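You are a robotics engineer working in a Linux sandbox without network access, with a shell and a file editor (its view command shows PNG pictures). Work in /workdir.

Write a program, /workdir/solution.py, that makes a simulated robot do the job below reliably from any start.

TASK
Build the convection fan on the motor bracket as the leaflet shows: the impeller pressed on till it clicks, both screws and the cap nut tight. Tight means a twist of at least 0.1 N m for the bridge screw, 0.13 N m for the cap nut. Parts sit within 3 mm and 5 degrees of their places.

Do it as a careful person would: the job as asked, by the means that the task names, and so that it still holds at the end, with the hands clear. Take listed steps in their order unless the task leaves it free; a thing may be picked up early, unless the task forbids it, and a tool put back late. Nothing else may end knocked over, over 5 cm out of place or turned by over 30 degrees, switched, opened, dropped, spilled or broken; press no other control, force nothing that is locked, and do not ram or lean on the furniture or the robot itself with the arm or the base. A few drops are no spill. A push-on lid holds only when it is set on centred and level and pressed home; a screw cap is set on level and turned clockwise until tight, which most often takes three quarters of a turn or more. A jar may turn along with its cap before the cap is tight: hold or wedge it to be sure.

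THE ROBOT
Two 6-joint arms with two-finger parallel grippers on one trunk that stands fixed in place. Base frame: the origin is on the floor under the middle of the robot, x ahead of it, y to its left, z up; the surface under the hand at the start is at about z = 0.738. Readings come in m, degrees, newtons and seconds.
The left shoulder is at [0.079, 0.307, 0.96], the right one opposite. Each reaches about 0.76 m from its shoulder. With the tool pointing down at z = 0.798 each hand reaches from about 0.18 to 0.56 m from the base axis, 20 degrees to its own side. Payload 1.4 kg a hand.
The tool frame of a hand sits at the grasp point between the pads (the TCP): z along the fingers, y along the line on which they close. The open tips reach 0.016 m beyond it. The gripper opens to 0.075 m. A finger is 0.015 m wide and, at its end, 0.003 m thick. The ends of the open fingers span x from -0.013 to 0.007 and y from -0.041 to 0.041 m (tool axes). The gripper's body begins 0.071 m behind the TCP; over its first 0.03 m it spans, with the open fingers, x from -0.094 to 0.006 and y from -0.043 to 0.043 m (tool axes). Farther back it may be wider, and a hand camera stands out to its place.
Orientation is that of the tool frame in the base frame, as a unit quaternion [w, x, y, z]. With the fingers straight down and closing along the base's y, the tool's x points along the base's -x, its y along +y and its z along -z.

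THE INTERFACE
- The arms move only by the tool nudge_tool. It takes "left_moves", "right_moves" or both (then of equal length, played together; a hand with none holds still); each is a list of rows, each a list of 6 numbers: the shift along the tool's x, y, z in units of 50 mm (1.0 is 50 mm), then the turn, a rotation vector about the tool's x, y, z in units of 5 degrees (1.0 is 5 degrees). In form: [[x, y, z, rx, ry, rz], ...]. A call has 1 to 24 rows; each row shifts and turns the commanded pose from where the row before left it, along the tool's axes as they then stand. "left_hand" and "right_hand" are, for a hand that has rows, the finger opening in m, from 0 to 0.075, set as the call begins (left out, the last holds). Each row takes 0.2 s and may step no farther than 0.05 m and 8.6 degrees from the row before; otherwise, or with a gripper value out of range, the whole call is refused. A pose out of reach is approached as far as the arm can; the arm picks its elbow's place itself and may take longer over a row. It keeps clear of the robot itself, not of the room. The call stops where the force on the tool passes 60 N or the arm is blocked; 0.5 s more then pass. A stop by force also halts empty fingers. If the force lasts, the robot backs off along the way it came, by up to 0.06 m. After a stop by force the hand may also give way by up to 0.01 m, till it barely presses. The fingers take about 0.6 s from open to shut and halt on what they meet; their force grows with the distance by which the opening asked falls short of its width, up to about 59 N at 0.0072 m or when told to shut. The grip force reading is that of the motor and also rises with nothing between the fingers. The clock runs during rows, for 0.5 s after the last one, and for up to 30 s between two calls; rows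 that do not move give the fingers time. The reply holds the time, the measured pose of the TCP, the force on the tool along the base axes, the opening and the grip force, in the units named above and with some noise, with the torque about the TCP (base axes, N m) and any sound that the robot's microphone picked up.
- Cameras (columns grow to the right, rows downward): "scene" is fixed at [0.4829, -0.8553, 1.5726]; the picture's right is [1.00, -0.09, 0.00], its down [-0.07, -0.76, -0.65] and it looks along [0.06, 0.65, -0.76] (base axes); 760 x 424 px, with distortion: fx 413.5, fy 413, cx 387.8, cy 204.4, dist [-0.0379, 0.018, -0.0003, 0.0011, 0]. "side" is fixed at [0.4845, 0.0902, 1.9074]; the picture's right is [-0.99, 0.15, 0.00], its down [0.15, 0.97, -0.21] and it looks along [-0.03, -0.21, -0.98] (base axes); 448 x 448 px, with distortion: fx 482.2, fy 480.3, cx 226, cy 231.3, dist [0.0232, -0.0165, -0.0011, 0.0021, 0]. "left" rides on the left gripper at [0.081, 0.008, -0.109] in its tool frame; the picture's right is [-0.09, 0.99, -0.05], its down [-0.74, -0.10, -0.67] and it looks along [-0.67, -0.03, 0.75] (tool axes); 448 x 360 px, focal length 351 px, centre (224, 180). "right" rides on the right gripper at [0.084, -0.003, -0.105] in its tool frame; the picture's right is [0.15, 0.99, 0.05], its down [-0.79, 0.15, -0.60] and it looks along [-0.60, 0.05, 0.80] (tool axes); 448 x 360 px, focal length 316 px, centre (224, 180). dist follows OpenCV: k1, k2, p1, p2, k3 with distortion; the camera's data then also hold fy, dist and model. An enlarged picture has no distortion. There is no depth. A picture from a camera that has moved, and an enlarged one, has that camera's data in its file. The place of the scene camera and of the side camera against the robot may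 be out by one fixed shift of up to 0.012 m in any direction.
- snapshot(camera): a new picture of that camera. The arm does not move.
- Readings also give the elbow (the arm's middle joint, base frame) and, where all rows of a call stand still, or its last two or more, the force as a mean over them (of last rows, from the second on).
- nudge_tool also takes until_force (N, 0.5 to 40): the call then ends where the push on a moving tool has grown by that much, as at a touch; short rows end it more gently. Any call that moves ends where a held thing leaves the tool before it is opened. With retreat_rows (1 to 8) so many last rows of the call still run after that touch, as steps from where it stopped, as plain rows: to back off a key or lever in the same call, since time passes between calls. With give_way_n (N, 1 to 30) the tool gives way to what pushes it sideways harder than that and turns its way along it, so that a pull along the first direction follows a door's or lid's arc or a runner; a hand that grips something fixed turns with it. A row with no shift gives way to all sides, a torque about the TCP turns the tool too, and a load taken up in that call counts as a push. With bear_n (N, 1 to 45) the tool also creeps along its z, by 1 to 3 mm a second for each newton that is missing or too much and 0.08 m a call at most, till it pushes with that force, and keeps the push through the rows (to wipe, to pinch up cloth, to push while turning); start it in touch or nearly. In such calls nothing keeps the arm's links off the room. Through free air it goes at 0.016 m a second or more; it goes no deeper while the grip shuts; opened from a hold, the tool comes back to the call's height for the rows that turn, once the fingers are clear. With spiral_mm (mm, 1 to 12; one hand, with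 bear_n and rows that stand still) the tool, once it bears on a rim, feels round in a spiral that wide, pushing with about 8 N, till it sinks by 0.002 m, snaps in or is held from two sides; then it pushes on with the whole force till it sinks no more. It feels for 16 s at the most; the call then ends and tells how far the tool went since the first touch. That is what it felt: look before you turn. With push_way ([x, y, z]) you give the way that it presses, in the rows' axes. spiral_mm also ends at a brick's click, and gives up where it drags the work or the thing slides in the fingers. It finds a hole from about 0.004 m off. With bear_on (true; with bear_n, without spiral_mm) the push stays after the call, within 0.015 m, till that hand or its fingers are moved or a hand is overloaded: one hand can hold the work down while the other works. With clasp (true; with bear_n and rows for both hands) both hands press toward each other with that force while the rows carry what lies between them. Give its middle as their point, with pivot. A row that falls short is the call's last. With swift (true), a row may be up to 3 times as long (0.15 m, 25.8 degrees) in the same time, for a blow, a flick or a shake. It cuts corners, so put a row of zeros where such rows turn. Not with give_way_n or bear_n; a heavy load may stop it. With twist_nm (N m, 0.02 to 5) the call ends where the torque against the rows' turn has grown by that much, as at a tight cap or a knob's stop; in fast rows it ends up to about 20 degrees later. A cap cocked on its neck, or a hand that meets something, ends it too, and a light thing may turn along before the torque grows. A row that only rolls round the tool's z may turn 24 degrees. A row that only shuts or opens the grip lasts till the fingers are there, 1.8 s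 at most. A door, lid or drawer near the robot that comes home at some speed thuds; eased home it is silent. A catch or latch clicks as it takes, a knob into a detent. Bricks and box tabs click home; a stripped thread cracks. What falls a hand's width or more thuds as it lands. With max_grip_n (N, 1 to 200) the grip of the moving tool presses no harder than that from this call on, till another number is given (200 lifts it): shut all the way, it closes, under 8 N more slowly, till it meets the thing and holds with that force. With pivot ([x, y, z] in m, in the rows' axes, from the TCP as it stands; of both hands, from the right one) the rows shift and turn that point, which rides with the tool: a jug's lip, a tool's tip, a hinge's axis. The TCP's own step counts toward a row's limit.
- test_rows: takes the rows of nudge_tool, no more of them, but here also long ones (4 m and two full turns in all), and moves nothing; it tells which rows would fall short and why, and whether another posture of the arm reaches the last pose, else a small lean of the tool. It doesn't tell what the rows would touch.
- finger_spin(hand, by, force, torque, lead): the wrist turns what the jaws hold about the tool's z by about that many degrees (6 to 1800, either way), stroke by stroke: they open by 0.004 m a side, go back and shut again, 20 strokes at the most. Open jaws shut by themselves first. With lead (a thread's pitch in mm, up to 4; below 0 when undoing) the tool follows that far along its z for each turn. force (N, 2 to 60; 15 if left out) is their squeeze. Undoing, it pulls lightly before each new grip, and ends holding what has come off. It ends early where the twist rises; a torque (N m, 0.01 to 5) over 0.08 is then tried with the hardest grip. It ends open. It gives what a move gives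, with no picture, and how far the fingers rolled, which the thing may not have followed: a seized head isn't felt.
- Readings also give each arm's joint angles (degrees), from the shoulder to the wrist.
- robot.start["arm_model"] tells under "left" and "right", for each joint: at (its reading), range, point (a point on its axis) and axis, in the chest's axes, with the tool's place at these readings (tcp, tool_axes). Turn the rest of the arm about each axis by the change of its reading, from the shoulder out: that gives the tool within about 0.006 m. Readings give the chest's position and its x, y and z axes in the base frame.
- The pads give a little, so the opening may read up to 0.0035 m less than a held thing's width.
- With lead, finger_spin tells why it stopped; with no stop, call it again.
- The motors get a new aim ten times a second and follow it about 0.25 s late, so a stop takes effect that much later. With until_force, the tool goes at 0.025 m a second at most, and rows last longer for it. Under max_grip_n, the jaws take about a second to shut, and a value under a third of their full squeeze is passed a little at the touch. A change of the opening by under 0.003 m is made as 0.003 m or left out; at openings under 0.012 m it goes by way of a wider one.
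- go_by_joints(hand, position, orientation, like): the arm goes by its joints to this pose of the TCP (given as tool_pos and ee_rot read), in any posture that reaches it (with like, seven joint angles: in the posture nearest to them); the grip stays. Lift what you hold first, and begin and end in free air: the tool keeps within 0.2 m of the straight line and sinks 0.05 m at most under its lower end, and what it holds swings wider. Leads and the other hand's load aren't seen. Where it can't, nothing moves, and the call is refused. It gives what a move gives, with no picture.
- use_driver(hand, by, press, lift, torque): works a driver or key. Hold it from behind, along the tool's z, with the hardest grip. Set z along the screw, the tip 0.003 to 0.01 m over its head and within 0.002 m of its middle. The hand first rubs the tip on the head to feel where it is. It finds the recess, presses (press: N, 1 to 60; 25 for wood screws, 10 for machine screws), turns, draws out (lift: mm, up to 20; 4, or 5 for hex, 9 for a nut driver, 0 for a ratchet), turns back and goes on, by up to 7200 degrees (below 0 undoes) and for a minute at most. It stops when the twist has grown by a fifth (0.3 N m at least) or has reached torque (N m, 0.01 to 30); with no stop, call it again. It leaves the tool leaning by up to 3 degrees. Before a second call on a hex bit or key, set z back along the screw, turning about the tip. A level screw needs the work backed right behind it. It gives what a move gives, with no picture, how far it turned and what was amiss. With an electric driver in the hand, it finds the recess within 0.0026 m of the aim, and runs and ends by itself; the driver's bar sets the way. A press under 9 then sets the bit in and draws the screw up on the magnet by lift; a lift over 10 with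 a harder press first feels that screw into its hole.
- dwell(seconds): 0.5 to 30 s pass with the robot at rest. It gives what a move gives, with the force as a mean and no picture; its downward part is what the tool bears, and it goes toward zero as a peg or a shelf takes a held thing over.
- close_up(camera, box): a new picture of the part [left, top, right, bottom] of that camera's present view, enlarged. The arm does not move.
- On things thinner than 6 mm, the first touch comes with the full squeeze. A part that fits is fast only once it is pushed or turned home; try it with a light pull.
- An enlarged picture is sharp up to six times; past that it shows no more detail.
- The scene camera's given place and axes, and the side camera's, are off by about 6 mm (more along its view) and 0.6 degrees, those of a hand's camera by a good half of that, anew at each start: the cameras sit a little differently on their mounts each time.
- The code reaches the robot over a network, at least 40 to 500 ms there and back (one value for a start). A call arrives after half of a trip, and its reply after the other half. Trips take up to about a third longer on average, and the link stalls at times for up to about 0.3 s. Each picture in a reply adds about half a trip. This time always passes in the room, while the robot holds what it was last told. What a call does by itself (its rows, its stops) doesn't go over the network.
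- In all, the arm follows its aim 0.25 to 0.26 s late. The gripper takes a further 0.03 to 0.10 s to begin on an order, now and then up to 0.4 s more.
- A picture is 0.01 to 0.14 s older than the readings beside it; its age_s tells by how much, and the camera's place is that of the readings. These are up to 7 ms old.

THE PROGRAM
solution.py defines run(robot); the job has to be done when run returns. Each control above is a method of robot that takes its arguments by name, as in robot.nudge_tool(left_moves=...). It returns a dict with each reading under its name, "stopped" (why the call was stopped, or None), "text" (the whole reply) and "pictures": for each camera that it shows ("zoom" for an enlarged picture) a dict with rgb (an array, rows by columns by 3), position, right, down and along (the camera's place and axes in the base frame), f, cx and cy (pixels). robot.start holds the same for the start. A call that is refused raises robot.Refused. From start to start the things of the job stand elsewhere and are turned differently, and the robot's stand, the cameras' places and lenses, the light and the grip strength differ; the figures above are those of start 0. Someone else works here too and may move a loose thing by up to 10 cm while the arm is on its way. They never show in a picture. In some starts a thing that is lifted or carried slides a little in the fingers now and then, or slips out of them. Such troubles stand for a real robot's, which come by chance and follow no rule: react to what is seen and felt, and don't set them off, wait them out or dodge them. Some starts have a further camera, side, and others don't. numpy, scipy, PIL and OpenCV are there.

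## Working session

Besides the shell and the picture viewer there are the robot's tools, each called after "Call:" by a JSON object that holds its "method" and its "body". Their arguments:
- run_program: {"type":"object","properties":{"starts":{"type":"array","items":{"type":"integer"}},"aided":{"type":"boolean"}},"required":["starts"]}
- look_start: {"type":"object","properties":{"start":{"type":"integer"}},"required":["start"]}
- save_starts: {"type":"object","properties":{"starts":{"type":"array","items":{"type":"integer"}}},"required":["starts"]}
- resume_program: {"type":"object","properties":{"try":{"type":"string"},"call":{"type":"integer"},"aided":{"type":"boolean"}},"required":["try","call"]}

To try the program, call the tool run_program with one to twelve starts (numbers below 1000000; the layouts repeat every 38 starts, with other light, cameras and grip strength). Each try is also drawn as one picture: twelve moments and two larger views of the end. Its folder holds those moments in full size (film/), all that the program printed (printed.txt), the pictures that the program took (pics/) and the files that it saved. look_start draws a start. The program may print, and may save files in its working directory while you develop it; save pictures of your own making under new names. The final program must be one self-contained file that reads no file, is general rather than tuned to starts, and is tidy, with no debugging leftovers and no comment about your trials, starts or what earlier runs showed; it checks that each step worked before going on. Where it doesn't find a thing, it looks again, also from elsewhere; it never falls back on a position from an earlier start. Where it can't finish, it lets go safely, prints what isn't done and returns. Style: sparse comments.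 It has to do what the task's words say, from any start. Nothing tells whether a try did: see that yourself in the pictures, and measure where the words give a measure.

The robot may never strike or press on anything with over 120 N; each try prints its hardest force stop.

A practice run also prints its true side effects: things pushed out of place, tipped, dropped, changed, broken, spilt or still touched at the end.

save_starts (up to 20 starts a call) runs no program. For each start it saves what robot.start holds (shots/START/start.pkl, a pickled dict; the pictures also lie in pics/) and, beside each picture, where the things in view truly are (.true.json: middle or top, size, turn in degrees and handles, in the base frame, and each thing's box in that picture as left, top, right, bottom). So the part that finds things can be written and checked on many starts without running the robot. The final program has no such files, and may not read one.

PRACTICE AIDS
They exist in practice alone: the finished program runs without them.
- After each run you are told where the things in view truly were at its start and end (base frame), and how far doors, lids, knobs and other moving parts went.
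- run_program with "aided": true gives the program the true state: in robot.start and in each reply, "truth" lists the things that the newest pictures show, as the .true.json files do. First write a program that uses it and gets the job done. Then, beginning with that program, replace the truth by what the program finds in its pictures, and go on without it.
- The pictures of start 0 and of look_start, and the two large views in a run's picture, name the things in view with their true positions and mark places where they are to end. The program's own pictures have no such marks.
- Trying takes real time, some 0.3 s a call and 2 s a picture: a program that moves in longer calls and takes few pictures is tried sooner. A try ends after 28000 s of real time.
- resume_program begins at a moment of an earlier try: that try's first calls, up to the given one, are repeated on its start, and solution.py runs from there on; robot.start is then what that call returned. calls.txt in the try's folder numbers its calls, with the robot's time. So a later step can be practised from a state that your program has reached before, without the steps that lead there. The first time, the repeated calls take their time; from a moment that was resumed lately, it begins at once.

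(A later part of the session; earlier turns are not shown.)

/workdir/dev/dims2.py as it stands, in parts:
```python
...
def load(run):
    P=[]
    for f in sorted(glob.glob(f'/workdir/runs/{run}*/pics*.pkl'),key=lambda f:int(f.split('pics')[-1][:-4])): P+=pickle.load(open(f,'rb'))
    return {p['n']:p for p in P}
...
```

Call:
{"method": "run_program", "body": {"starts": [32,33,34,35,36,37,97,98,99,100,101,102], "aided": false}}

```text
start 32: the program ran to its end; ended at 2259 s after 1230 calls; force stops 0; side effects: none; picture: runs/051_start32/film.png
truly, at the start (base frame, m): motor bracket middle [0.484, 0.083, 0.774], turned -136.0 degrees; long spacer middle [0.443, -0.196, 0.753], turned -22.0 degrees; short spacer middle [0.415, -0.372, 0.751], turned 161.0 degrees; long spacer middle [0.33, 0.08, 0.753], turned 174.0 degrees; short spacer middle [0.382, 0.136, 0.751], turned 106.0 degrees; motor rotor middle [0.477, 0.213, 0.805], turned 153.0 degrees; motor stator middle [0.325, 0.498, 0.76], turned -137.0 degrees; thrust bush middle [0.41, -0.318, 0.75], turned -32.0 degrees; bearing bridge middle [0.333, 0.001, 0.75], turned 60.0 degrees; cooling disc middle [0.367, -0.198, 0.751], turned -107.0 degrees; shaft collar middle [0.29, 0.132, 0.751], turned 14.0 degrees; fiber washer middle [0.523, -0.056, 0.76], turned 91.0 degrees; bridge screw middle [0.37, 0.219, 0.749], turned 174.0 degrees; bridge screw middle [0.441, 0.321, 0.749], turned 59.0 degrees; fan impeller middle [0.577, -0.201, 0.754], turned -103.0 degrees; cap nut middle [0.401, -0.12, 0.754], turned -16.0 degrees
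truly, at the end (base frame, m): motor bracket middle [0.351, -0.026, 0.774], turned 124.0 degrees; long spacer middle [0.337, -0.005, 0.76], turned 53.0 degrees; short spacer middle [0.366, -0.047, 0.794], turned -180.0 degrees; long spacer middle [0.366, -0.049, 0.76], turned 162.0 degrees; short spacer middle [0.337, -0.004, 0.794], turned 61.0 degrees; motor rotor middle [0.352, -0.026, 0.812], turned 91.0 degrees; motor stator middle [0.342, -0.012, 0.782], turned 124.0 degrees; thrust bush middle [0.352, -0.026, 0.793], turned -12.0 degrees; bearing bridge middle [0.352, -0.026, 0.804], turned 124.0 degrees; cooling disc middle [0.351, -0.026, 0.824], turned -137.0 degrees; shaft collar middle [0.351, -0.026, 0.836], turned -24.0 degrees; fiber washer middle [0.351, -0.026, 0.859], turned 90.0 degrees; bridge screw middle [0.366, -0.048, 0.804], turned 26.0 degrees; bridge screw middle [0.337, -0.005, 0.804], turned 24.0 degrees; fan impeller middle [0.351, -0.026, 0.852], turned 31.0 degrees; cap nut middle [0.351, -0.026, 0.869], turned -29.0 degrees

start 33: the program ran to its end; ended at 3753 s after 2130 calls; force stops 0; side effects: cf screw1 on the floor; cf rotor block was pushed out of place; picture: runs/051_start33/film.png
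truly, at the start (base frame, m): motor bracket middle [0.56, 0.15, 0.768], turned -92.0 degrees; long spacer middle [0.443, -0.174, 0.747], turned -3.0 degrees; short spacer middle [0.518, 0.444, 0.745], turned 70.0 degrees; long spacer middle [0.647, 0.252, 0.747], turned -108.0 degrees; short spacer middle [0.669, 0.075, 0.745], turned -163.0 degrees; motor rotor middle [0.387, 0.308, 0.798], turned 83.0 degrees; motor stator middle [0.444, 0.342, 0.753], turned 107.0 degrees; thrust bush middle [0.648, 0.183, 0.744], turned -111.0 degrees; bearing bridge middle [0.312, 0.289, 0.743], turned 87.0 degrees; cooling disc middle [0.444, -0.225, 0.745], turned 62.0 degrees; shaft collar middle [0.69, 0.142, 0.745], turned -95.0 degrees; fiber washer middle [0.626, 0.029, 0.755], turned -63.0 degrees; bridge screw middle [0.345, 0.53, 0.743], turned 28.0 degrees; bridge screw middle [0.356, 0.357, 0.743], turned -22.0 degrees; fan impeller middle [0.586, -0.105, 0.748], turned -131.0 degrees; cap nut middle [0.378, 0.093, 0.747], turned -177.0 degrees
truly, at the end (base frame, m): motor bracket middle [0.409, 0.102, 0.768], turned -120.0 degrees; long spacer middle [0.422, 0.125, 0.754], turned 42.0 degrees; short spacer middle [0.421, 0.124, 0.787], turned -54.0 degrees; long spacer middle [0.396, 0.079, 0.754], turned 174.0 degrees; short spacer middle [0.395, 0.079, 0.788], turned -143.0 degrees; motor rotor middle [0.409, 0.102, 0.805], turned 47.0 degrees; motor stator middle [0.4, 0.088, 0.776], turned -120.0 degrees; thrust bush middle [0.408, 0.102, 0.787], turned -128.0 degrees; bearing bridge middle [0.409, 0.103, 0.798], turned 60.0 degrees; cooling disc middle [0.5, -0.241, 0.745], turned 61.0 degrees; shaft collar middle [0.69, 0.142, 0.745], turned -95.0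 degrees; fiber washer middle [0.626, 0.029, 0.755], turned -63.0 degrees; bridge screw middle [0.422, 0.124, 0.798], turned 171.0 degrees; bridge screw middle [0.396, 0.309, 0.003], turned -112.0 degrees; fan impeller middle [0.586, -0.105, 0.748], turned -131.0 degrees; cap nut middle [0.451, 0.232, 0.747], turned 180.0 degrees
Stopped: the screw cannot be taken where it lies. Not done: screw, disc, collar, impeller, washer, nut

start 34: the program ran to its end; ended at 2915 s after 1811 calls; force stops 0; side effects: none; picture: runs/051_start34/film.png
truly, at the start (base frame, m): motor bracket middle [0.531, -0.062, 0.768], turned -79.0 degrees; long spacer middle [0.467, 0.198, 0.747], turned 61.0 degrees; short spacer middle [0.266, -0.35, 0.745], turned 69.0 degrees; long spacer middle [0.702, 0.086, 0.747], turned -166.0 degrees; short spacer middle [0.531, -0.27, 0.745], turned 50.0 degrees; motor rotor middle [0.379, 0.324, 0.798], turned -145.0 degrees; motor stator middle [0.609, 0.374, 0.753], turned -17.0 degrees; thrust bush middle [0.291, -0.165, 0.744], turned 147.0 degrees; bearing bridge middle [0.537, 0.103, 0.743], turned -114.0 degrees; cooling disc middle [0.358, -0.243, 0.745], turned 98.0 degrees; shaft collar middle [0.34, 0.076, 0.745], turned -94.0 degrees; fiber washer middle [0.333, -0.019, 0.753], turned -113.0 degrees; bridge screw middle [0.34, 0.135, 0.743], turned 89.0 degrees; bridge screw middle [0.367, -0.035, 0.743], turned -78.0 degrees; fan impeller middle [0.456, -0.379, 0.748], turned 100.0 degrees; cap nut middle [0.358, -0.128, 0.747], turned -4.0 degrees
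truly, at the end (base frame, m): motor bracket middle [0.406, 0.087, 0.768], turned -121.0 degrees; long spacer middle [0.419, 0.11, 0.754], turned 130.0 degrees; short spacer middle [0.392, 0.064, 0.787], turned 178.0 degrees; long spacer middle [0.392, 0.065, 0.753], turned 141.0 degrees; motor rotor middle [0.406, 0.087, 0.805], turned 143.0 degrees; motor stator middle [0.398, 0.073, 0.776], turned -121.0 degrees; thrust bush middle [0.406, 0.087, 0.787], turned -171.0 degrees; bearing bridge middle [0.406, 0.088, 0.797], turned 59.0 degrees; cooling disc middle [0.406, 0.087, 0.817], turned 112.0 degrees; shaft collar middle [0.406, 0.087, 0.829], turned -111.0 degrees; fiber washer middle [0.406, 0.087, 0.852], turned -129.0 degrees; bridge screw middle [0.419, 0.109, 0.798], turned 90.0 degrees; bridge screw middle [0.393, 0.065, 0.798], turned -54.0 degrees; fan impeller middle [0.406, 0.087, 0.845], turned 21.0 degrees; cap nut middle [0.406, 0.087, 0.863], turned -99.0 degrees; cross screwdriver middle [0.456, -0.749, 0.854], turned 49.0 degrees

start 35: the program ran to its end; ended at 2081 s after 1304 calls; force stops 0; side effects: none; picture: runs/051_start35/film.png
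truly, at the start (base frame, m): motor bracket middle [0.542, -0.117, 0.765], turned 87.0 degrees; long spacer middle [0.536, 0.121, 0.744], turned 99.0 degrees; short spacer middle [0.467, -0.264, 0.742], turned -146.0 degrees; long spacer middle [0.411, 0.063, 0.744], turned -168.0 degrees; short spacer middle [0.68, -0.103, 0.742], turned 136.0 degrees; motor rotor middle [0.663, -0.265, 0.796], turned -45.0 degrees; motor stator middle [0.512, 0.008, 0.751], turned 179.0 degrees; thrust bush middle [0.458, -0.124, 0.742], turned 75.0 degrees; bearing bridge middle [0.452, 0.104, 0.741], turned 97.0 degrees; cooling disc middle [0.466, -0.425, 0.742], turned -108.0 degrees; shaft collar middle [0.42, -0.301, 0.742], turned -107.0 degrees; fiber washer middle [0.482, -0.339, 0.751], turned 50.0 degrees; bridge screw middle [0.45, 0.236, 0.741], turned 90.0 degrees; bridge screw middle [0.445, -0.089, 0.741], turned 44.0 degrees; fan impeller middle [0.604, -0.449, 0.745], turned 147.0 degrees; cap nut middle [0.392, -0.461, 0.745], turned -48.0 degrees
truly, at the end (base frame, m): motor bracket middle [0.405, -0.184, 0.765], turned 104.0 degrees; long spacer middle [0.399, -0.159, 0.751], turned 67.0 degrees; long spacer middle [0.411, -0.209, 0.751], turned 13.0 degrees; short spacer middle [0.399, -0.158, 0.785], turned -148.0 degrees; motor rotor middle [0.405, -0.184, 0.803], turned -57.0 degrees; motor stator middle [0.401, -0.167, 0.774], turned 104.0 degrees; thrust bush middle [0.406, -0.184, 0.785], turned 50.0 degrees; bearing bridge middle [0.406, -0.184, 0.795], turned 104.0 degrees; cooling disc middle [0.406, -0.184, 0.815], turned -86.0 degrees; fiber washer middle [0.406, -0.184, 0.85], turned -20.0 degrees; bridge screw middle [0.399, -0.158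, 0.796], turned 146.0 degrees; bridge screw middle [0.412, -0.209, 0.796], turned -141.0 degrees; fan impeller middle [0.405, -0.184, 0.843], turned 70.0 degrees; cap nut middle [0.405, -0.184, 0.861], turned -6.0 degrees; washer rest middle [0.481, -0.339, 0.743], turned -139.0 degrees; return box right lid wing middle [0.564, 0.582, 0.738], turned to 0.0 degrees (shut 90.0, open 0.0)
truly, parts that move: return box right lid wing turns from 90 (shut) to 0 (open) degrees: 0 at the start, 0 to 0 on the way, 0 at the end

start 36: the program ran to its end; ended at 2291 s after 1275 calls; force stops 0; side effects: none; picture: runs/051_start36/film.png
truly, at the start (base frame, m): motor bracket middle [0.564, 0.02, 0.766], turned -57.0 degrees; long spacer middle [0.434, -0.038, 0.745], turned 138.0 degrees; short spacer middle [0.414, 0.004, 0.743], turned -74.0 degrees; long spacer middle [0.405, -0.183, 0.745], turned -148.0 degrees; short spacer middle [0.416, -0.069, 0.743], turned 26.0 degrees; motor rotor middle [0.427, 0.079, 0.796], turned -152.0 degrees; motor stator middle [0.517, 0.232, 0.751], turned -169.0 degrees; thrust bush middle [0.606, 0.307, 0.742], turned -66.0 degrees; bearing bridge middle [0.408, 0.204, 0.741], turned -87.0 degrees; cooling disc middle [0.458, -0.312, 0.743], turned -112.0 degrees; shaft collar middle [0.706, -0.051, 0.743], turned -138.0 degrees; fiber washer middle [0.54, -0.132, 0.751], turned -105.0 degrees; bridge screw middle [0.396, 0.259, 0.741], turned 176.0 degrees; bridge screw middle [0.542, 0.133, 0.741], turned 136.0 degrees; fan impeller middle [0.62, -0.257, 0.746], turned -32.0 degrees; cap nut middle [0.398, 0.403, 0.745], turned -72.0 degrees
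truly, at the end (base frame, m): motor bracket middle [0.455, 0.183, 0.766], turned -105.0 degrees; long spacer middle [0.462, 0.208, 0.752], turned 136.0 degrees; short spacer middle [0.462, 0.208, 0.785], turned -30.0 degrees; long spacer middle [0.448, 0.159, 0.752], turned -125.0 degrees; short spacer middle [0.448, 0.158, 0.785], turned 154.0 degrees; motor rotor middle [0.454, 0.183, 0.803], turned -152.0 degrees; motor stator middle [0.451, 0.168, 0.774], turned -106.0 degrees; bearing bridge middle [0.455, 0.184, 0.796], turned -106.0 degrees; cooling disc middle [0.454, 0.183, 0.816], turned -123.0 degrees; shaft collar middle [0.454, 0.183, 0.828], turned -134.0 degrees; fiber washer middle [0.455, 0.183, 0.85], turned -175.0 degrees; fan impeller middle [0.454, 0.183, 0.843], turned 49.0 degrees; cap nut middle [0.454, 0.183, 0.861], turned -116.0 degrees; burnt element middle [0.462, -0.711, 0.753], turned -64.0 degrees; screw block middle [0.505, 0.393, 0.746], turned -124.0 degrees; cross screwdriver middle [0.636, -0.594, 0.853], turned 90.0 degrees

start 37: the program ran to its end; ended at 2875 s after 1419 calls; force stops 0; side effects: none; picture: runs/051_start37/film.png
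truly, at the start (base frame, m): motor bracket middle [0.57, 0.084, 0.764], turned 79.0 degrees; long spacer middle [0.543, 0.337, 0.743], turned -13.0 degrees; short spacer middle [0.41, -0.034, 0.741], turned 26.0 degrees; long spacer middle [0.602, -0.027, 0.743], turned -102.0 degrees; short spacer middle [0.456, 0.257, 0.741], turned 89.0 degrees; motor rotor middle [0.494, 0.418, 0.795], turned -159.0 degrees; motor stator middle [0.36, 0.329, 0.75], turned -100.0 degrees; thrust bush middle [0.339, 0.051, 0.741], turned -107.0 degrees; bearing bridge middle [0.431, -0.28, 0.74], turned -46.0 degrees; cooling disc middle [0.339, 0.236, 0.741], turned 41.0 degrees; shaft collar middle [0.355, -0.052, 0.741], turned -123.0 degrees; fiber washer middle [0.432, 0.037, 0.751], turned -74.0 degrees; bridge screw middle [0.503, 0.227, 0.739], turned 136.0 degrees; bridge screw middle [0.47, 0.219, 0.74], turned 101.0 degrees; fan impeller middle [0.605, -0.218, 0.744], turned -107.0 degrees; cap nut middle [0.427, 0.163, 0.744], turned 98.0 degrees
truly, at the end (base frame, m): motor bracket middle [0.396, 0.146, 0.764], turned 53.0 degrees; long spacer middle [0.381, 0.126, 0.75], turned 11.0 degrees; short spacer middle [0.411, 0.168, 0.784], turned 123.0 degrees; long spacer middle [0.411, 0.166, 0.75], turned -74.0 degrees; short spacer middle [0.38, 0.126, 0.784], turned 31.0 degrees; motor rotor middle [0.396, 0.145, 0.802], turned 62.0 degrees; motor stator middle [0.406, 0.158, 0.772], turned 54.0 degrees; thrust bush middle [0.396, 0.145, 0.784], turned -118.0 degrees; bearing bridge middle [0.396, 0.145, 0.794], turned 53.0 degrees; cooling disc middle [0.396, 0.146, 0.814], turned -9.0 degrees; shaft collar middle [0.396, 0.145, 0.826], turned -116.0 degrees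; fiber washer middle [0.396, 0.145, 0.849], turned -76.0 degrees; bridge screw middle [0.381, 0.125, 0.795], turned 176.0 degrees; bridge screw middle [0.412, 0.167, 0.795], turned -25.0 degrees; fan impeller middle [0.396, 0.145, 0.842], turned -84.0 degrees; cap nut middle [0.396, 0.145, 0.859], turned 66.0 degrees

start 97: the program ran to its end; ended at 2139 s after 1163 calls; force stops 0; side effects: none; picture: runs/051_start97/film.png
truly, at the start (base frame, m): motor bracket middle [0.523, -0.044, 0.771], turned -172.0 degrees; long spacer middle [0.482, -0.194, 0.75], turned -79.0 degrees; short spacer middle [0.362, 0.188, 0.748], turned -11.0 degrees; long spacer middle [0.368, 0.329, 0.75], turned 174.0 degrees; short spacer middle [0.394, -0.241, 0.748], turned 141.0 degrees; motor rotor middle [0.529, 0.137, 0.802], turned 126.0 degrees; motor stator middle [0.415, 0.173, 0.757], turned 95.0 degrees; thrust bush middle [0.409, -0.104, 0.748], turned 113.0 degrees; bearing bridge middle [0.32, -0.149, 0.747], turned -57.0 degrees; cooling disc middle [0.417, -0.165, 0.748], turned 76.0 degrees; shaft collar middle [0.416, 0.087, 0.748], turned -115.0 degrees; fiber washer middle [0.332, 0.045, 0.757], turned 113.0 degrees; bridge screw middle [0.438, 0.415, 0.747], turned 129.0 degrees; bridge screw middle [0.335, 0.126, 0.747], turned 109.0 degrees; fan impeller middle [0.43, -0.381, 0.751], turned 88.0 degrees; cap nut middle [0.308, -0.334, 0.751], turned -123.0 degrees
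truly, at the end (base frame, m): motor bracket middle [0.39, -0.073, 0.771], turned 123.0 degrees; long spacer middle [0.404, -0.094, 0.757], turned -155.0 degrees; short spacer middle [0.376, -0.051, 0.791], turned -41.0 degrees; long spacer middle [0.376, -0.052, 0.757], turned 116.0 degrees; short spacer middle [0.403, -0.094, 0.791], turned 134.0 degrees; motor rotor middle [0.39, -0.073, 0.809], turned 51.0 degrees; motor stator middle [0.381, -0.059, 0.78], turned 123.0 degrees; thrust bush middle [0.39, -0.073, 0.791], turned 85.0 degrees; bearing bridge middle [0.39, -0.073, 0.801], turned -58.0 degrees; cooling disc middle [0.39, -0.073, 0.821], turned 33.0 degrees; fiber washer middle [0.39, -0.073, 0.856], turned 74.0 degrees; bridge screw middle [0.404, -0.095, 0.802], turned -124.0 degrees; fan impeller middle [0.39, -0.073, 0.849], turned 97.0 degrees; cap nut middle [0.39, -0.073, 0.867], turned -83.0 degrees; return box right lid wing middle [0.399, 0.682, 0.744], turned to 0.0 degrees (shut 90.0, open 0.0); return box lid flap middle [0.499, 0.585, 0.744], turned to 0.0 degrees (shut 90.0, open 0.0)
truly, parts that move: return box right lid wing turns from 90 (shut) to 0 (open) degrees: 0 at the start, 0 to 0 on the way, 0 at the end; return box lid flap turns from 90 (shut) to 0 (open) degrees: 0 at the start, 0 to 0 on the way, 0 at the end

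start 98: the program ran to its end; ended at 2307 s after 1226 calls; force stops 0; side effects: none; picture: runs/051_start98/film.png
truly, at the start (base frame, m): motor bracket middle [0.473, -0.002, 0.777], turned -104.0 degrees; long spacer middle [0.323, 0.051, 0.756], turned -148.0 degrees; short spacer middle [0.536, 0.233, 0.754], turned 107.0 degrees; long spacer middle [0.357, -0.102, 0.756], turned 119.0 degrees; short spacer middle [0.42, -0.213, 0.754], turned 115.0 degrees; motor rotor middle [0.55, 0.109, 0.808], turned -64.0 degrees; motor stator middle [0.442, 0.187, 0.763], turned -88.0 degrees; thrust bush middle [0.346, 0.03, 0.753], turned 167.0 degrees; bearing bridge middle [0.358, 0.214, 0.753], turned -107.0 degrees; cooling disc middle [0.332, -0.214, 0.754], turned 6.0 degrees; shaft collar middle [0.352, -0.157, 0.754], turned 123.0 degrees; fiber washer middle [0.61, -0.181, 0.764], turned 88.0 degrees; bridge screw middle [0.61, 0.221, 0.752], turned -100.0 degrees; bridge screw middle [0.359, 0.09, 0.752], turned -101.0 degrees; fan impeller middle [0.556, -0.316, 0.757], turned -90.0 degrees; cap nut middle [0.43, -0.389, 0.757], turned -138.0 degrees
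truly, at the end (base frame, m): motor bracket middle [0.386, -0.073, 0.777], turned -58.0 degrees; long spacer middle [0.373, -0.051, 0.763], turned -160.0 degrees; short spacer middle [0.401, -0.096, 0.797], turned 50.0 degrees; long spacer middle [0.4, -0.095, 0.763], turned 60.0 degrees; short spacer middle [0.373, -0.052, 0.797], turned -166.0 degrees; motor rotor middle [0.387, -0.073, 0.815], turned -127.0 degrees; motor stator middle [0.394, -0.086, 0.785], turned -57.0 degrees; thrust bush middle [0.387, -0.073, 0.796], turned 117.0 degrees; bearing bridge middle [0.386, -0.073, 0.807], turned 122.0 degrees; cooling disc middle [0.387, -0.073, 0.827], turned -37.0 degrees; shaft collar middle [0.387, -0.073, 0.839], turned 89.0 degrees; fiber washer middle [0.386, -0.073, 0.861], turned 91.0 degrees; bridge screw middle [0.4, -0.095, 0.807], turned -144.0 degrees; bridge screw middle [0.373, -0.051, 0.807], turned -178.0 degrees; fan impeller middle [0.387, -0.073, 0.854], turned -23.0 degrees; cap nut middle [0.387, -0.073, 0.872], turned -113.0 degrees

start 99: the program ran to its end; ended at 2599 s after 1584 calls; force stops 0; side effects: none; picture: runs/051_start99/film.png
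truly, at the start (base frame, m): motor bracket middle [0.598, -0.108, 0.779], turned -106.0 degrees; long spacer middle [0.704, -0.115, 0.758], turned -99.0 degrees; short spacer middle [0.519, -0.195, 0.756], turned 20.0 degrees; long spacer middle [0.5, -0.09, 0.758], turned -178.0 degrees; short spacer middle [0.373, -0.348, 0.756], turned 116.0 degrees; motor rotor middle [0.395, 0.019, 0.809], turned 88.0 degrees; motor stator middle [0.545, 0.086, 0.764], turned -92.0 degrees; thrust bush middle [0.511, -0.343, 0.755], turned -19.0 degrees; bearing bridge middle [0.44, -0.348, 0.754], turned -52.0 degrees; cooling disc middle [0.484, -0.141, 0.756], turned -82.0 degrees; shaft collar middle [0.509, -0.377, 0.756], turned -112.0 degrees; fiber washer middle [0.549, -0.272, 0.765], turned -103.0 degrees; bridge screw middle [0.556, 0.147, 0.754], turned -93.0 degrees; bridge screw middle [0.61, 0.248, 0.754], turned 120.0 degrees; fan impeller middle [0.662, -0.39, 0.759], turned 1.0 degrees; cap nut middle [0.466, 0.189, 0.758], turned -55.0 degrees
truly, at the end (base frame, m): motor bracket middle [0.429, -0.149, 0.779], turned -79.0 degrees; long spacer middle [0.435, -0.175, 0.765], turned -146.0 degrees; short spacer middle [0.435, -0.174, 0.798], turned 123.0 degrees; long spacer middle [0.424, -0.124, 0.765], turned -56.0 degrees; short spacer middle [0.425, -0.124, 0.798], turned 156.0 degrees; motor rotor middle [0.429, -0.149, 0.816], turned 58.0 degrees; motor stator middle [0.432, -0.166, 0.787], turned -79.0 degrees; thrust bush middle [0.43, -0.149, 0.798], turned -12.0 degrees; bearing bridge middle [0.429, -0.149, 0.809], turned 101.0 degrees; cooling disc middle [0.43, -0.149, 0.829], turned -91.0 degrees; shaft collar middle [0.43, -0.149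, 0.841], turned -112.0 degrees; fiber washer middle [0.43, -0.149, 0.863], turned -163.0 degrees; bridge screw middle [0.424, -0.124, 0.809], turned 168.0 degrees; bridge screw middle [0.435, -0.175, 0.809], turned -39.0 degrees; fan impeller middle [0.429, -0.149, 0.856], turned -21.0 degrees; cap nut middle [0.43, -0.149, 0.874], turned -81.0 degrees

start 100: the program ran to its end; ended at 2620 s after 1454 calls; force stops 0; side effects: none; picture: runs/051_start100/film.png
truly, at the start (base frame, m): motor bracket middle [0.658, 0.049, 0.774], turned -66.0 degrees; long spacer middle [0.661, -0.078, 0.753], turned -179.0 degrees; short spacer middle [0.417, 0.201, 0.751], turned 79.0 degrees; long spacer middle [0.562, 0.3, 0.753], turned 79.0 degrees; short spacer middle [0.694, -0.331, 0.751], turned 94.0 degrees; motor rotor middle [0.419, 0.04, 0.805], turned 137.0 degrees; motor stator middle [0.571, 0.201, 0.76], turned -69.0 degrees; thrust bush middle [0.546, 0.032, 0.751], turned -91.0 degrees; bearing bridge middle [0.501, 0.032, 0.75], turned -50.0 degrees; cooling disc middle [0.455, -0.024, 0.751], turned -2.0 degrees; shaft collar middle [0.53, 0.382, 0.751], turned 129.0 degrees; fiber washer middle [0.497, 0.141, 0.761], turned -126.0 degrees; bridge screw middle [0.466, 0.088, 0.749], turned 143.0 degrees; bridge screw middle [0.69, 0.297, 0.749], turned 24.0 degrees; fan impeller middle [0.556, -0.213, 0.754], turned -36.0 degrees; cap nut middle [0.584, -0.373, 0.754], turned 122.0 degrees
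truly, at the end (base frame, m): motor bracket middle [0.415, 0.209, 0.774], turned -106.0 degrees; long spacer middle [0.408, 0.184, 0.76], turned -142.0 degrees; long spacer middle [0.423, 0.234, 0.76], turned 119.0 degrees; short spacer middle [0.407, 0.185, 0.794], turned 164.0 degrees; motor rotor middle [0.414, 0.21, 0.812], turned 137.0 degrees; motor stator middle [0.41, 0.194, 0.782], turned -106.0 degrees; thrust bush middle [0.415, 0.209, 0.794], turned -81.0 degrees; bearing bridge middle [0.415, 0.21, 0.804], turned 74.0 degrees; cooling disc middle [0.414, 0.21, 0.824], turned -13.0 degrees; shaft collar middle [0.414, 0.21, 0.836], turned 27.0 degrees; fiber washer middle [0.414, 0.21, 0.859], turned -129.0 degrees; bridge screw middle [0.422, 0.234, 0.805], turned 126.0 degrees; bridge screw middle [0.408, 0.184, 0.805], turned -137.0 degrees; fan impeller middle [0.414, 0.21, 0.852], turned 69.0 degrees; cap nut middle [0.415, 0.21, 0.869], turned 159.0 degrees; screw block middle [0.466, 0.336, 0.754], turned -102.0 degrees

start 101: the program ran to its end; ended at 2146 s after 1227 calls; force stops 0; side effects: none; picture: runs/051_start101/film.png
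truly, at the start (base frame, m): motor bracket middle [0.482, -0.01, 0.767], turned -21.0 degrees; long spacer middle [0.348, -0.256, 0.746], turned -146.0 degrees; short spacer middle [0.38, 0.024, 0.744], turned -53.0 degrees; long spacer middle [0.311, 0.015, 0.746], turned -150.0 degrees; short spacer middle [0.623, -0.141, 0.744], turned -27.0 degrees; motor rotor middle [0.468, 0.324, 0.797], turned 93.0 degrees; motor stator middle [0.343, 0.204, 0.752], turned 14.0 degrees; thrust bush middle [0.327, 0.33, 0.743], turned 78.0 degrees; bearing bridge middle [0.452, -0.278, 0.742], turned -81.0 degrees; cooling disc middle [0.46, -0.152, 0.744], turned 86.0 degrees; shaft collar middle [0.453, 0.255, 0.744], turned -147.0 degrees; fiber washer middle [0.577, -0.136, 0.753], turned 104.0 degrees; bridge screw middle [0.482, 0.452, 0.742], turned 71.0 degrees; bridge screw middle [0.275, 0.261, 0.742], turned -55.0 degrees; fan impeller middle [0.587, -0.325, 0.747], turned -100.0 degrees; cap nut middle [0.336, -0.102, 0.746], turned -2.0 degrees
truly, at the end (base frame, m): motor bracket middle [0.354, 0.023, 0.767], turned 46.0 degrees; long spacer middle [0.335, 0.005, 0.752], turned -110.0 degrees; short spacer middle [0.336, 0.004, 0.786], turned -112.0 degrees; long spacer middle [0.372, 0.042, 0.752], turned -107.0 degrees; short spacer middle [0.372, 0.041, 0.786], turned 9.0 degrees; motor rotor middle [0.353, 0.023, 0.804], turned 78.0 degrees; motor stator middle [0.365, 0.034, 0.775], turned 45.0 degrees; thrust bush middle [0.353, 0.022, 0.786], turned 25.0 degrees; bearing bridge middle [0.354, 0.022, 0.796], turned 47.0 degrees; cooling disc middle [0.353, 0.022, 0.816], turned 124.0 degrees; shaft collar middle [0.353, 0.022, 0.828], turned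 155.0 degrees; fiber washer middle [0.353, 0.022, 0.851], turned 112.0 degrees; bridge screw middle [0.372, 0.042, 0.797], turned -171.0 degrees; bridge screw middle [0.336, 0.004, 0.797], turned -115.0 degrees; fan impeller middle [0.353, 0.022, 0.844], turned 34.0 degrees; cap nut middle [0.353, 0.022, 0.866], turned 110.0 degrees
Stopped: the left arm was stopped: out of reach. Not done: nut

start 102: the program ran to its end; ended at 2623 s after 1285 calls; force stops 0; side effects: none; picture: runs/051_start102/film.png
truly, at the start (base frame, m): motor bracket middle [0.426, 0.047, 0.766], turned 1.0 degrees; long spacer middle [0.36, -0.314, 0.745], turned -61.0 degrees; short spacer middle [0.31, -0.049, 0.743], turned 150.0 degrees; long spacer middle [0.383, -0.052, 0.745], turned 45.0 degrees; short spacer middle [0.295, 0.175, 0.743], turned -52.0 degrees; motor rotor middle [0.421, 0.246, 0.797], turned -98.0 degrees; motor stator middle [0.251, 0.351, 0.752], turned -171.0 degrees; thrust bush middle [0.253, 0.206, 0.742], turned -90.0 degrees; bearing bridge middle [0.364, 0.206, 0.742], turned -74.0 degrees; cooling disc middle [0.447, -0.052, 0.743], turned -110.0 degrees; shaft collar middle [0.449, -0.146, 0.743], turned -68.0 degrees; fiber washer middle [0.353, -0.27, 0.752], turned -81.0 degrees; bridge screw middle [0.402, 0.446, 0.741], turned 15.0 degrees; bridge screw middle [0.34, 0.461, 0.741], turned -106.0 degrees; fan impeller middle [0.525, -0.263, 0.746], turned 179.0 degrees; cap nut middle [0.408, -0.152, 0.746], turned -4.0 degrees
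truly, at the end (base frame, m): motor bracket middle [0.367, 0.018, 0.766], turned 31.0 degrees; long spacer middle [0.344, 0.005, 0.752], turned -31.0 degrees; short spacer middle [0.39, 0.031, 0.786], turned 61.0 degrees; long spacer middle [0.39, 0.032, 0.752], turned 47.0 degrees; short spacer middle [0.345, 0.006, 0.786], turned -120.0 degrees; motor rotor middle [0.367, 0.018, 0.804], turned 165.0 degrees; motor stator middle [0.381, 0.027, 0.774], turned 31.0 degrees; thrust bush middle [0.366, 0.019, 0.785], turned -161.0 degrees; bearing bridge middle [0.367, 0.018, 0.796], turned 30.0 degrees; cooling disc middle [0.367, 0.018, 0.816], turned -135.0 degrees; shaft collar middle [0.367, 0.018, 0.828], turned -91.0 degrees; fiber washer middle [0.367, 0.019, 0.851], turned -97.0 degrees; bridge screw middle [0.389, 0.032, 0.796], turned 124.0 degrees; bridge screw middle [0.345, 0.005, 0.796], turned 145.0 degrees; fan impeller middle [0.367, 0.018, 0.844], turned -88.0 degrees; cap nut middle [0.367, 0.018, 0.861], turned 77.0 degrees
```

```bash
cd /workdir && ls runs/051_start101 && tail -60 runs/051_start101/calls.txt | cut -c1-150; grep -vn "nudge_tool$\|close_up$\|snapshot$" runs/051_start33/calls.txt | head -60 | cut -c1-100
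```

```text
calls.txt
film
film.png
pics
printed.txt
solution.py
1168 2048.8 s nudge_tool
1169 2050.0 s nudge_tool
1170 2051.2 s nudge_tool
1171 2056.2 s nudge_tool
1172 2057.3 s nudge_tool
1173 2062.0 s nudge_tool
1174 2063.2 s nudge_tool
1175 2064.5 s nudge_tool
1176 2065.8 s nudge_tool
1177 2070.6 s nudge_tool
1178 2071.7 s nudge_tool
1179 2076.3 s nudge_tool
1180 2077.6 s nudge_tool
1181 2078.8 s nudge_tool
1182 2083.7 s nudge_tool
1183 2084.7 s nudge_tool
1184 2089.4 s nudge_tool
1185 2090.6 s nudge_tool
1186 2091.9 s nudge_tool
1187 2096.8 s nudge_tool
1188 2097.6 s go_by_joints
1189 2098.7 s nudge_tool
1190 2103.1 s nudge_tool
1191 2104.0 s go_by_joints
1192 2104.8 s go_by_joints
1193 2105.7 s go_by_joints
1194 2106.6 s nudge_tool
1195 2107.4 s go_by_joints
1196 2108.3 s go_by_joints
1197 2109.1 s go_by_joints
1198 2110.2 s nudge_tool
1199 2111.0 s go_by_joints
1200 2111.9 s go_by_joints
1201 2112.7 s go_by_joints
1202 2113.9 s nudge_tool
1203 2114.7 s go_by_joints
1204 2115.6 s go_by_joints
1205 2116.4 s go_by_joints
1206 2117.4 s nudge_tool
1207 2118.3 s go_by_joints
1208 2119.1 s go_by_joints
1209 2120.0 s go_by_joints
1210 2120.9 s nudge_tool
1211 2121.7 s go_by_joints
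1212 2122.6 s go_by_joints
1213 2123.4 s go_by_joints
1214 2124.7 s nudge_tool
1215 2125.5 s go_by_joints
1216 2126.4 s go_by_joints
1217 2127.2 s go_by_joints
1218 2128.1 s nudge_tool
1219 2129.0 s go_by_joints
1220 2129.8 s go_by_joints
1221 2130.7 s go_by_joints
1222 2131.5 s nudge_tool
1223 2132.4 s go_by_joints
1224 2133.2 s go_by_joints
1225 2138.8 s nudge_tool
1226 2144.3 s nudge_tool
1227 2146.3 s nudge_tool
1:1 1.0 s go_by_joints
2:2 2.1 s go_by_joints
119:119 197.7 s go_by_joints
126:126 210.6 s go_by_joints
127:127 211.8 s go_by_joints
128:128 213.7 s dwell
129:129 214.8 s go_by_joints
136:136 236.1 s go_by_joints
145:145 251.5 s go_by_joints
156:156 277.1 s go_by_joints
164:164 293.2 s go_by_joints
178:178 348.5 s go_by_joints
186:186 364.5 s go_by_joints
208:208 415.0 s go_by_joints
216:216 431.3 s go_by_joints
235:235 468.9 s go_by_joints
243:243 485.8 s go_by_joints
261:261 520.5 s go_by_joints
274:274 549.1 s go_by_joints
303:303 607.2 s go_by_joints
311:311 624.2 s go_by_joints
353:353 704.3 s go_by_joints
361:361 719.8 s go_by_joints
372:372 740.1 s go_by_joints
379:379 753.1 s go_by_joints
380:380 754.2 s go_by_joints
381:381 756.1 s dwell
382:382 757.3 s go_by_joints
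393:393 781.9 s go_by_joints
402:402 798.5 s go_by_joints
414:414 826.2 s go_by_joints
424:424 846.9 s go_by_joints
440:440 879.7 s go_by_joints
450:450 899.0 s go_by_joints
471:471 942.8 s go_by_joints
480:480 957.9 s go_by_joints
481:481 959.0 s go_by_joints
482:482 961.0 s dwell
483:483 962.1 s go_by_joints
490:490 978.6 s go_by_joints
498:498 995.0 s go_by_joints
519:519 1034.5 s go_by_joints
529:529 1054.4 s go_by_joints
530:530 1055.5 s go_by_joints
531:531 1057.4 s dwell
532:532 1058.5 s go_by_joints
636:636 1229.7 s go_by_joints
646:646 1250.1 s go_by_joints
666:666 1291.8 s go_by_joints
673:673 1307.5 s go_by_joints
695:695 1355.5 s go_by_joints
719:719 1407.6 s go_by_joints
743:743 1459.3 s go_by_joints
766:766 1509.2 s go_by_joints
789:789 1559.3 s go_by_joints
1148:1148 2120.3 s go_by_joints
1269:1269 2293.7 s go_by_joints
1502:1502 2674.4 s go_by_joints
1723:1723 3006.4 s go_by_joints
1954:1954 3364.3 s go_by_joints
```

View /workdir/runs/051_start101/film.png

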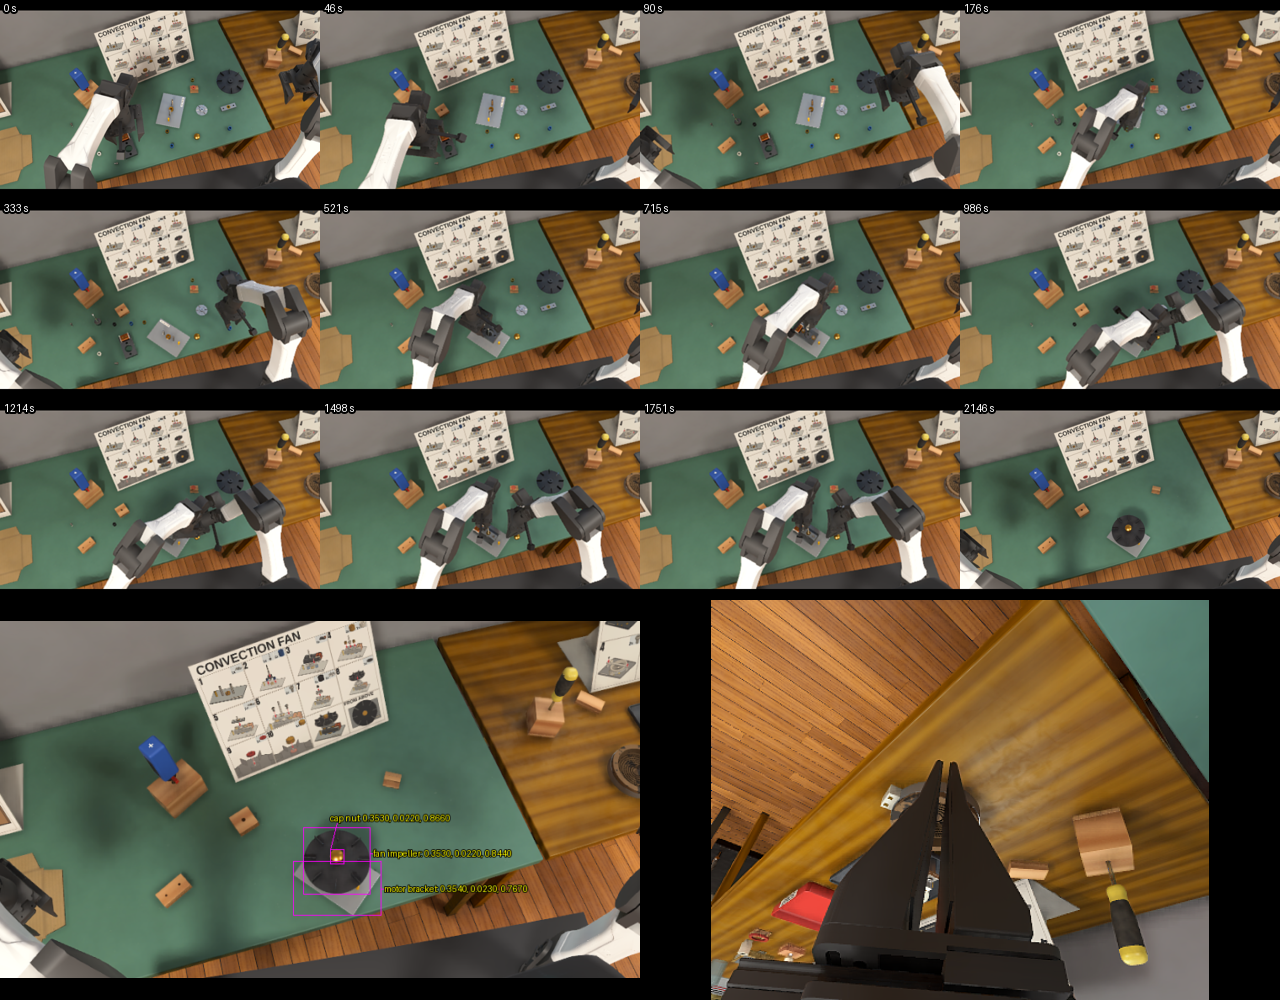

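```bash
cd /workdir && sed -n 140,275p src/f_arm.py && sed -n 87,146p final.py
```

```text
            self.read(reply)
            self.heard += ' '.join(line for line in reply['text'].split('\n') if line.startswith('heard'))
            if reply['stopped'] or 'out of reach' in reply['text']:
                self.resume()
                if 'torque' in (reply['stopped'] or '') or 'left the tool' in (reply['stopped'] or '') and not self.held:
                    return False
                raise Trouble(f'the {self.side} arm was stopped: {reply["stopped"] or "out of reach"}')
        return True

    def follow(self, route, opening=None, rest=1, free=True, push=0, **options):
        """Goes through a list of joint readings, a row or more for each."""
        rows, last, way, run = [], self.q, np.zeros(6), np.zeros(6)
        least = (0.1 if len(route) > 1 else 0.02) * DEG
        for k, q in enumerate(route):
            ahead = route[min(k + 1, len(route) - 1)] - last
            ahead = np.where(abs(ahead) > 0.2 * DEG, ahead, route[-1] - last)
            turned = np.where(abs(ahead) > least, np.sign(ahead), way)
            run = np.where(turned == way, run, 0) + abs(q - last)
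            way = turned
            if k == 0:
                rows += self.rows_to(self.command(last, 0.8 * way))
            command = self.command(q + LASH * (way - self.play) * abs(way), way, push)
            rows += self.rows_to(command)
            last = q
        ended = self.send(rows + [STILL] * rest, opening, **options)
        if ended and free and rest:
            loads = self.loads(last)
            self.drag.learn(lambda: self.drag.lead(*loads, way) - command + self.q, list(range(len(self.drag.x))),
                            np.diag((run > (0.7 * DEG if len(route) > 1 else least)) / (0.14 * DEG) ** 2))
        return ended

    def trim(self, point, goal, tolerance, yaw=None, lower=True, tries=8):
        """Brings a point of the tool to the goal by wrist and shoulder; without `lower`, all but the shoulder's part."""
        for _ in range(tries):
            T, J, step = self.pose(), jacobian(self.q, self.base, point), np.zeros(6)
            miss = np.append(goal - apply(T, point), 0 if yaw is None else wrap(yaw - bearing(T[:3, 1])))
            step[[1, 3, 4, 5]] = solve(np.vstack([J[:3], np.eye(6)[5] if yaw is None else J[5]])[:, [1, 3, 4, 5]], miss)
            rates = J[:3] if lower else J[:2] - np.outer(J[:2, 1], J[2] / J[2, 1])
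            effect = abs(step) * (norm(rates, axis=0) + (yaw is not None) * 0.026 * abs(J[5]))
            say('  trim', effect[[1, 3, 4, 5]] * np.sign(step[[1, 3, 4, 5]]) / MM)
            if effect.max() < tolerance:
                break
            self.follow([np.clip(self.q + step * (effect >= tolerance), LOWEST, HIGHEST)])

    def downward(self, point):
        """The shoulder's turn that lowers a point of the tool by a metre, and the way that the point goes with it."""
        way = jacobian(self.q, self.base, point)[:3, 1]
        return np.eye(6)[1] / -way[2], way / -way[2]

    def rise(self, height, step):
        route = [self.q]
        line = self.line(self.pose(), pose(UP * height) @ self.pose(), step)
        for q in line:
            route.append(q if slack(q) > 0 else lifted(route[-1], height / len(line)))
        self.follow(route[1:])

    def line(self, start, goal, step=0.02):
        x = untwist(inv(start) @ goal)
        n = int(max(norm(x[:3]) / step, norm(x[3:]) / (6 * DEG))) + 1
        return [self.joints(between(start, goal, (k + 1) / n)) for k in range(n)]

    def go(self, goal, step=0.01, **options):
        route = self.line(self.pose(), goal, step)
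        if min(map(slack, route)) < min(slack(self.q), 0) - 1.5 * DEG:
            raise Trouble(f'the {self.side} arm cannot reach that far')
        self.follow(route, **options)

    def aim_at(self, T):
        """Commands a pose outright, so that the errors of many rows do not add up."""
        turn = np.roll(Rotation.from_matrix(T[:3, :3]).as_quat(), 1)
        try:
            self.read(self.robot.go_by_joints(hand=self.side, position=T[:3, 3].tolist(), orientation=turn.tolist()))
            self.aim = T
        except self.robot.Refused:
            say('REFUSED')
            self.read(self.robot.nudge_tool(**{self.side + '_moves': self.rows_to(inverse(T, self.base))}))

    def relax(self):
        """Takes all strain off the joints where they stand."""
        self.aim_at(forward(self.command(self.q), self.base))

    def resume(self):
        """A stop sets the commands of both arms to where they are, and so lets them sag."""
        other, wanted = self.partner, self.partner.aim
        self.aim, other.aim = forward(self.q, self.base), forward(other.q, other.base)
        self.relax()
        other.aim_at(wanted)

    def grip(self, opening, wait=2):
        self.send(self.rows_to(self.command(self.q)) + [STILL] * wait, opening)

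    def holding(self):
        return self.held is not None and self.width > max(self.hold.width - 7 * MM, 2 * MM)

    def balls(self, q):
        """Centres and radii of balls round the arm's links, and then round the hand."""
        places, axes, T = chain(q, self.base)
        links = [places[k] + share * (places[k + 1] - places[k]) for k in (1, 2) for share in (0.25, 0.5, 0.75, 1)]
        hand = apply(T, [(-0.045, 0, -0.1), self.mount[:3, 3], (-0.02, 0, -0.025)])
        wrist = [places[4], places[4] - 0.055 * axes[4]]
        return np.vstack([links, wrist, hand]), np.array([55, 55, 55, 60, 60, 55, 50, 50, 50, 52, 70, 35, 55]) * MM

    def surface(self, q):
        """Points on the links and on the shut hand."""
        centres, radii = self.balls(q)
        ways = np.array([way for way in itertools.product((-1, 0, 1), repeat=3) if any(way)])
        links = centres[:-3, None] + radii[:-3, None, None] * ways / norm(ways, axis=1)[:, None]
        hand = np.vstack([np.linspace(a, b, 7) for hull in self.hulls + FINGER_HULLS
                          for a, b in itertools.combinations(hull.corners, 2)])
        return np.vstack([*links, apply(self.pose(q), np.vstack([hand, hand * [1, -1, 1]]))])

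    def distance(self, points, width):
        """How far points in the tool's frame are from the fingers, and from the rest of the hand."""
        folded = points.copy()
        folded[:, 1] = abs(points[:, 1]) - width / 2
        return (np.min([hull.distance(folded) for hull in FINGER_HULLS], 0),
                np.min([hull.distance(points) for hull in self.hulls], 0))

    def hides(self, eye, points, own):
        hidden = np.zeros(len(points), bool)
        if not own:
            rays = points - eye
            for centre, radius in list(zip(*self.balls(self.q)))[:-3]:
                share = (rays @ (centre - eye) / (rays ** 2).sum(1)).clip(0, 1)
                hidden |= norm(eye + share[:, None] * rays - centre, axis=1) < radius
        T = inv(self.pose())
        eye, points = apply(T, eye), apply(T, points)
        hidden |= covered(HAND_HULLS if own else self.hulls, eye, points, 3 * MM)
        shift = np.array([0, self.width / 2, 0])
        for flip in ([1, 1, 1], [1, -1, 1]):
            hidden |= covered(FINGER_HULLS, eye * flip - shift, points * flip - shift, (0.2 if own else 1.5) * MM)
        return hidden


# ---------------------------------------------------------------- kinematics

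JOINT_AXES = np.array([[0, 0, 1], [0, 1, 0], [0, 1, 0], [0, 1, 0], [0, 0, -1], [1, 0, 0]], float)
LINKS = np.array([[0.02, 0, 0], [0, 0, 0.264], [0.245, 0, 0.06], [0.074, 0, 0], [0, 0, 0], [0.1663, 0, -0.044]])
FLANGE = np.array([[0, 0, 1], [0, 1, 0], [-1, 0, 0]], float)
LOWEST = np.array([-100, -60, -63, -85, -84, -115]) * DEG
HIGHEST = np.array([100, 110, 80, 85, 84, 115]) * DEG


def chain(q, base):
    """The joints' places and axes, and the tool's pose."""
    p, R, places, axes = base, np.eye(3), [], []
    for axis, link, angle in zip(JOINT_AXES, LINKS, q):
        places.append(p)
        axes.append(R @ axis)
        R = R @ rot(axis * angle)
        p = p + R @ link
    return np.array(places), np.array(axes), pose(p, R @ FLANGE)


def forward(q, base):
    return chain(q, base)[2]


def jacobian(q, base, point=(0, 0, 0)):
    places, axes, T = chain(q, base)
    return np.vstack([np.cross(axes, apply(T, point) - places).T, axes.T])


def inverse(T, base):
    R = T[:3, :3] @ FLANGE.T
    wrist = T[:3, 3] - R @ LINKS[5] - base
    q1 = bearing(wrist)
    M = rot(-UP * q1) @ R
    pitch, q5 = np.arctan2(-M[2, 0], M[0, 0]), -np.arcsin(np.clip(M[1, 0], -1, 1))
    q6 = np.arctan2(-M[1, 2], M[1, 1])
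    r = np.hypot(wrist[0], wrist[1]) - LINKS[0, 0] - LINKS[3, 0] * np.cos(pitch)
    z = wrist[2] + LINKS[3, 0] * np.sin(pitch)
    a, b = LINKS[1, 2], np.hypot(LINKS[2, 0], LINKS[2, 2])
    bend = np.arccos(min(1.0, max(-1.0, (r * r + z * z - a * a - b * b) / (2 * a * b))))
    q2 = np.arctan2(r, z) - np.arctan2(b * np.sin(bend), a + b * np.cos(bend))
    q3 = bend - np.arctan2(LINKS[2, 0], LINKS[2, 2])
    return np.array([q1, q2, q3, pitch - q2 - q3, q5, q6])


def slack(q):
    """How far the nearest joint is from its end."""
    return min((q - LOWEST).min(), (HIGHEST - q).min())


def lifted(q, height):
    """The joints with the tool that much higher, and tilted as little as the arm's reach allows."""
    T, axis = forward(q, np.zeros(3)), rot(UP * q[0])[:, 1]
    for tilt in sorted(np.arange(-30, 51, 1.5) * DEG, key=abs):
        higher = inverse(pose(T[:3, 3] + UP * height, rot(-axis * tilt) @ T[:3, :3]), np.zeros(3))
        if slack(higher) > min(slack(q), 2 * DEG) - 1e-6:
            return higher
    return q - np.eye(6)[1] * height / norm(T[:2, 3])
```

```bash
cd /workdir && cat > /tmp/t57.py <<'EOF'
import pickle,glob,os,numpy as np
for f in sorted(glob.glob('/workdir/runs/0[45]*_start*/log.pkl')):
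    try: C=pickle.load(open(f,'rb'))[0]
    except Exception as e: print(f,e); continue
    for i,(n,nm,k,r) in enumerate(C):
        if isinstance(r,dict) and 'out of reach' in r.get('text',''):
            side='left' if 'left_moves' in k or k.get('hand')=='left' else 'right'
            print(f.split('/')[-2],n,nm,side,[l for l in r['text'].split('\n') if 'reach' in l],len(k.get(side+'_moves',[])),[x for x in k if 'moves' not in x])
            p=[c for c in C[:i] if side+'_joint angles' in c[3]][-1][3]
            print('   before',p[side+'_joint angles'],'after',r[side+'_joint angles'], 'other',r[('left' if side=='right' else 'right')+'_joint angles'])
EOF
python3 /tmp/t57.py | cut -c1-420 | tail -40
```

```text
041_start31 637 nudge_tool right ['right hand out of reach, approached as far as the arm can: row 7 (row 7: the arm would meet the other arm; short by 0.003 m and 2.0 degrees)'] 14 ['right_hand']
   before [43.0, 29.9, 0.0, 76.7, 70.3, 92.3, -45.3] after [54.0, 22.6, 0.0, 79.8, 72.9, 105.0, -56.8] other [26.4, 55.0, 0.0, 93.9, 2.3, 50.5, 39.1]
048_start57 502 nudge_tool right ['right hand out of reach, approached as far as the arm can: row 1 (row 1: the arm would meet the other arm; short by 0.029 m and 7.0 degrees)'] 8 []
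   before [54.3, 27.5, 0.0, 85.4, 64.8, 87.8, -58.0] after [54.4, 27.6, 0.0, 85.1, 64.7, 87.7, -58.5] other [25.6, 48.5, 0.0, 135.9, -56.4, 52.6, 65.5]
048_start57 517 nudge_tool right ['right hand out of reach, approached as far as the arm can: row 1 (row 1: the arm would meet the other arm; short by 0.025 m and 6.0 degrees)'] 8 []
   before [53.4, 26.8, 0.0, 85.8, 64.5, 88.1, -58.3] after [54.1, 27.0, 0.0, 85.8, 64.2, 88.1, -59.0] other [25.9, 48.5, 0.0, 135.9, -56.6, 53.5, 66.4]
048_start57 532 nudge_tool right ['right hand out of reach, approached as far as the arm can: row 1 (row 1: the arm would meet the other arm; short by 0.024 m and 5.0 degrees)'] 8 []
   before [53.3, 26.9, 0.0, 85.8, 64.8, 88.0, -58.4] after [54.4, 27.0, 0.0, 85.8, 64.4, 88.1, -59.3] other [26.0, 47.9, 0.0, 136.7, -56.4, 53.8, 66.0]
050_start95 501 nudge_tool right ['right hand out of reach, approached as far as the arm can: row 1 (row 1: the arm would meet the other arm; short by 0.031 m and 7.0 degrees)'] 8 []
   before [54.2, 26.7, 0.0, 86.2, 64.6, 87.7, -58.1] after [54.4, 26.7, 0.0, 86.1, 64.6, 87.7, -58.5] other [25.6, 47.9, 0.0, 136.6, -55.9, 52.7, 64.8]
050_start95 516 nudge_tool right ['right hand out of reach, approached as far as the arm can: row 1 (row 1: the arm would meet the other arm; short by 0.032 m and 7.0 degrees)'] 8 []
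   before [54.4, 26.7, 0.0, 86.4, 64.0, 87.8, -58.0] after [54.5, 26.7, 0.0, 86.3, 64.0, 87.8, -58.5] other [25.9, 48.3, 0.0, 137.3, -58.1, 53.7, 66.5]
```

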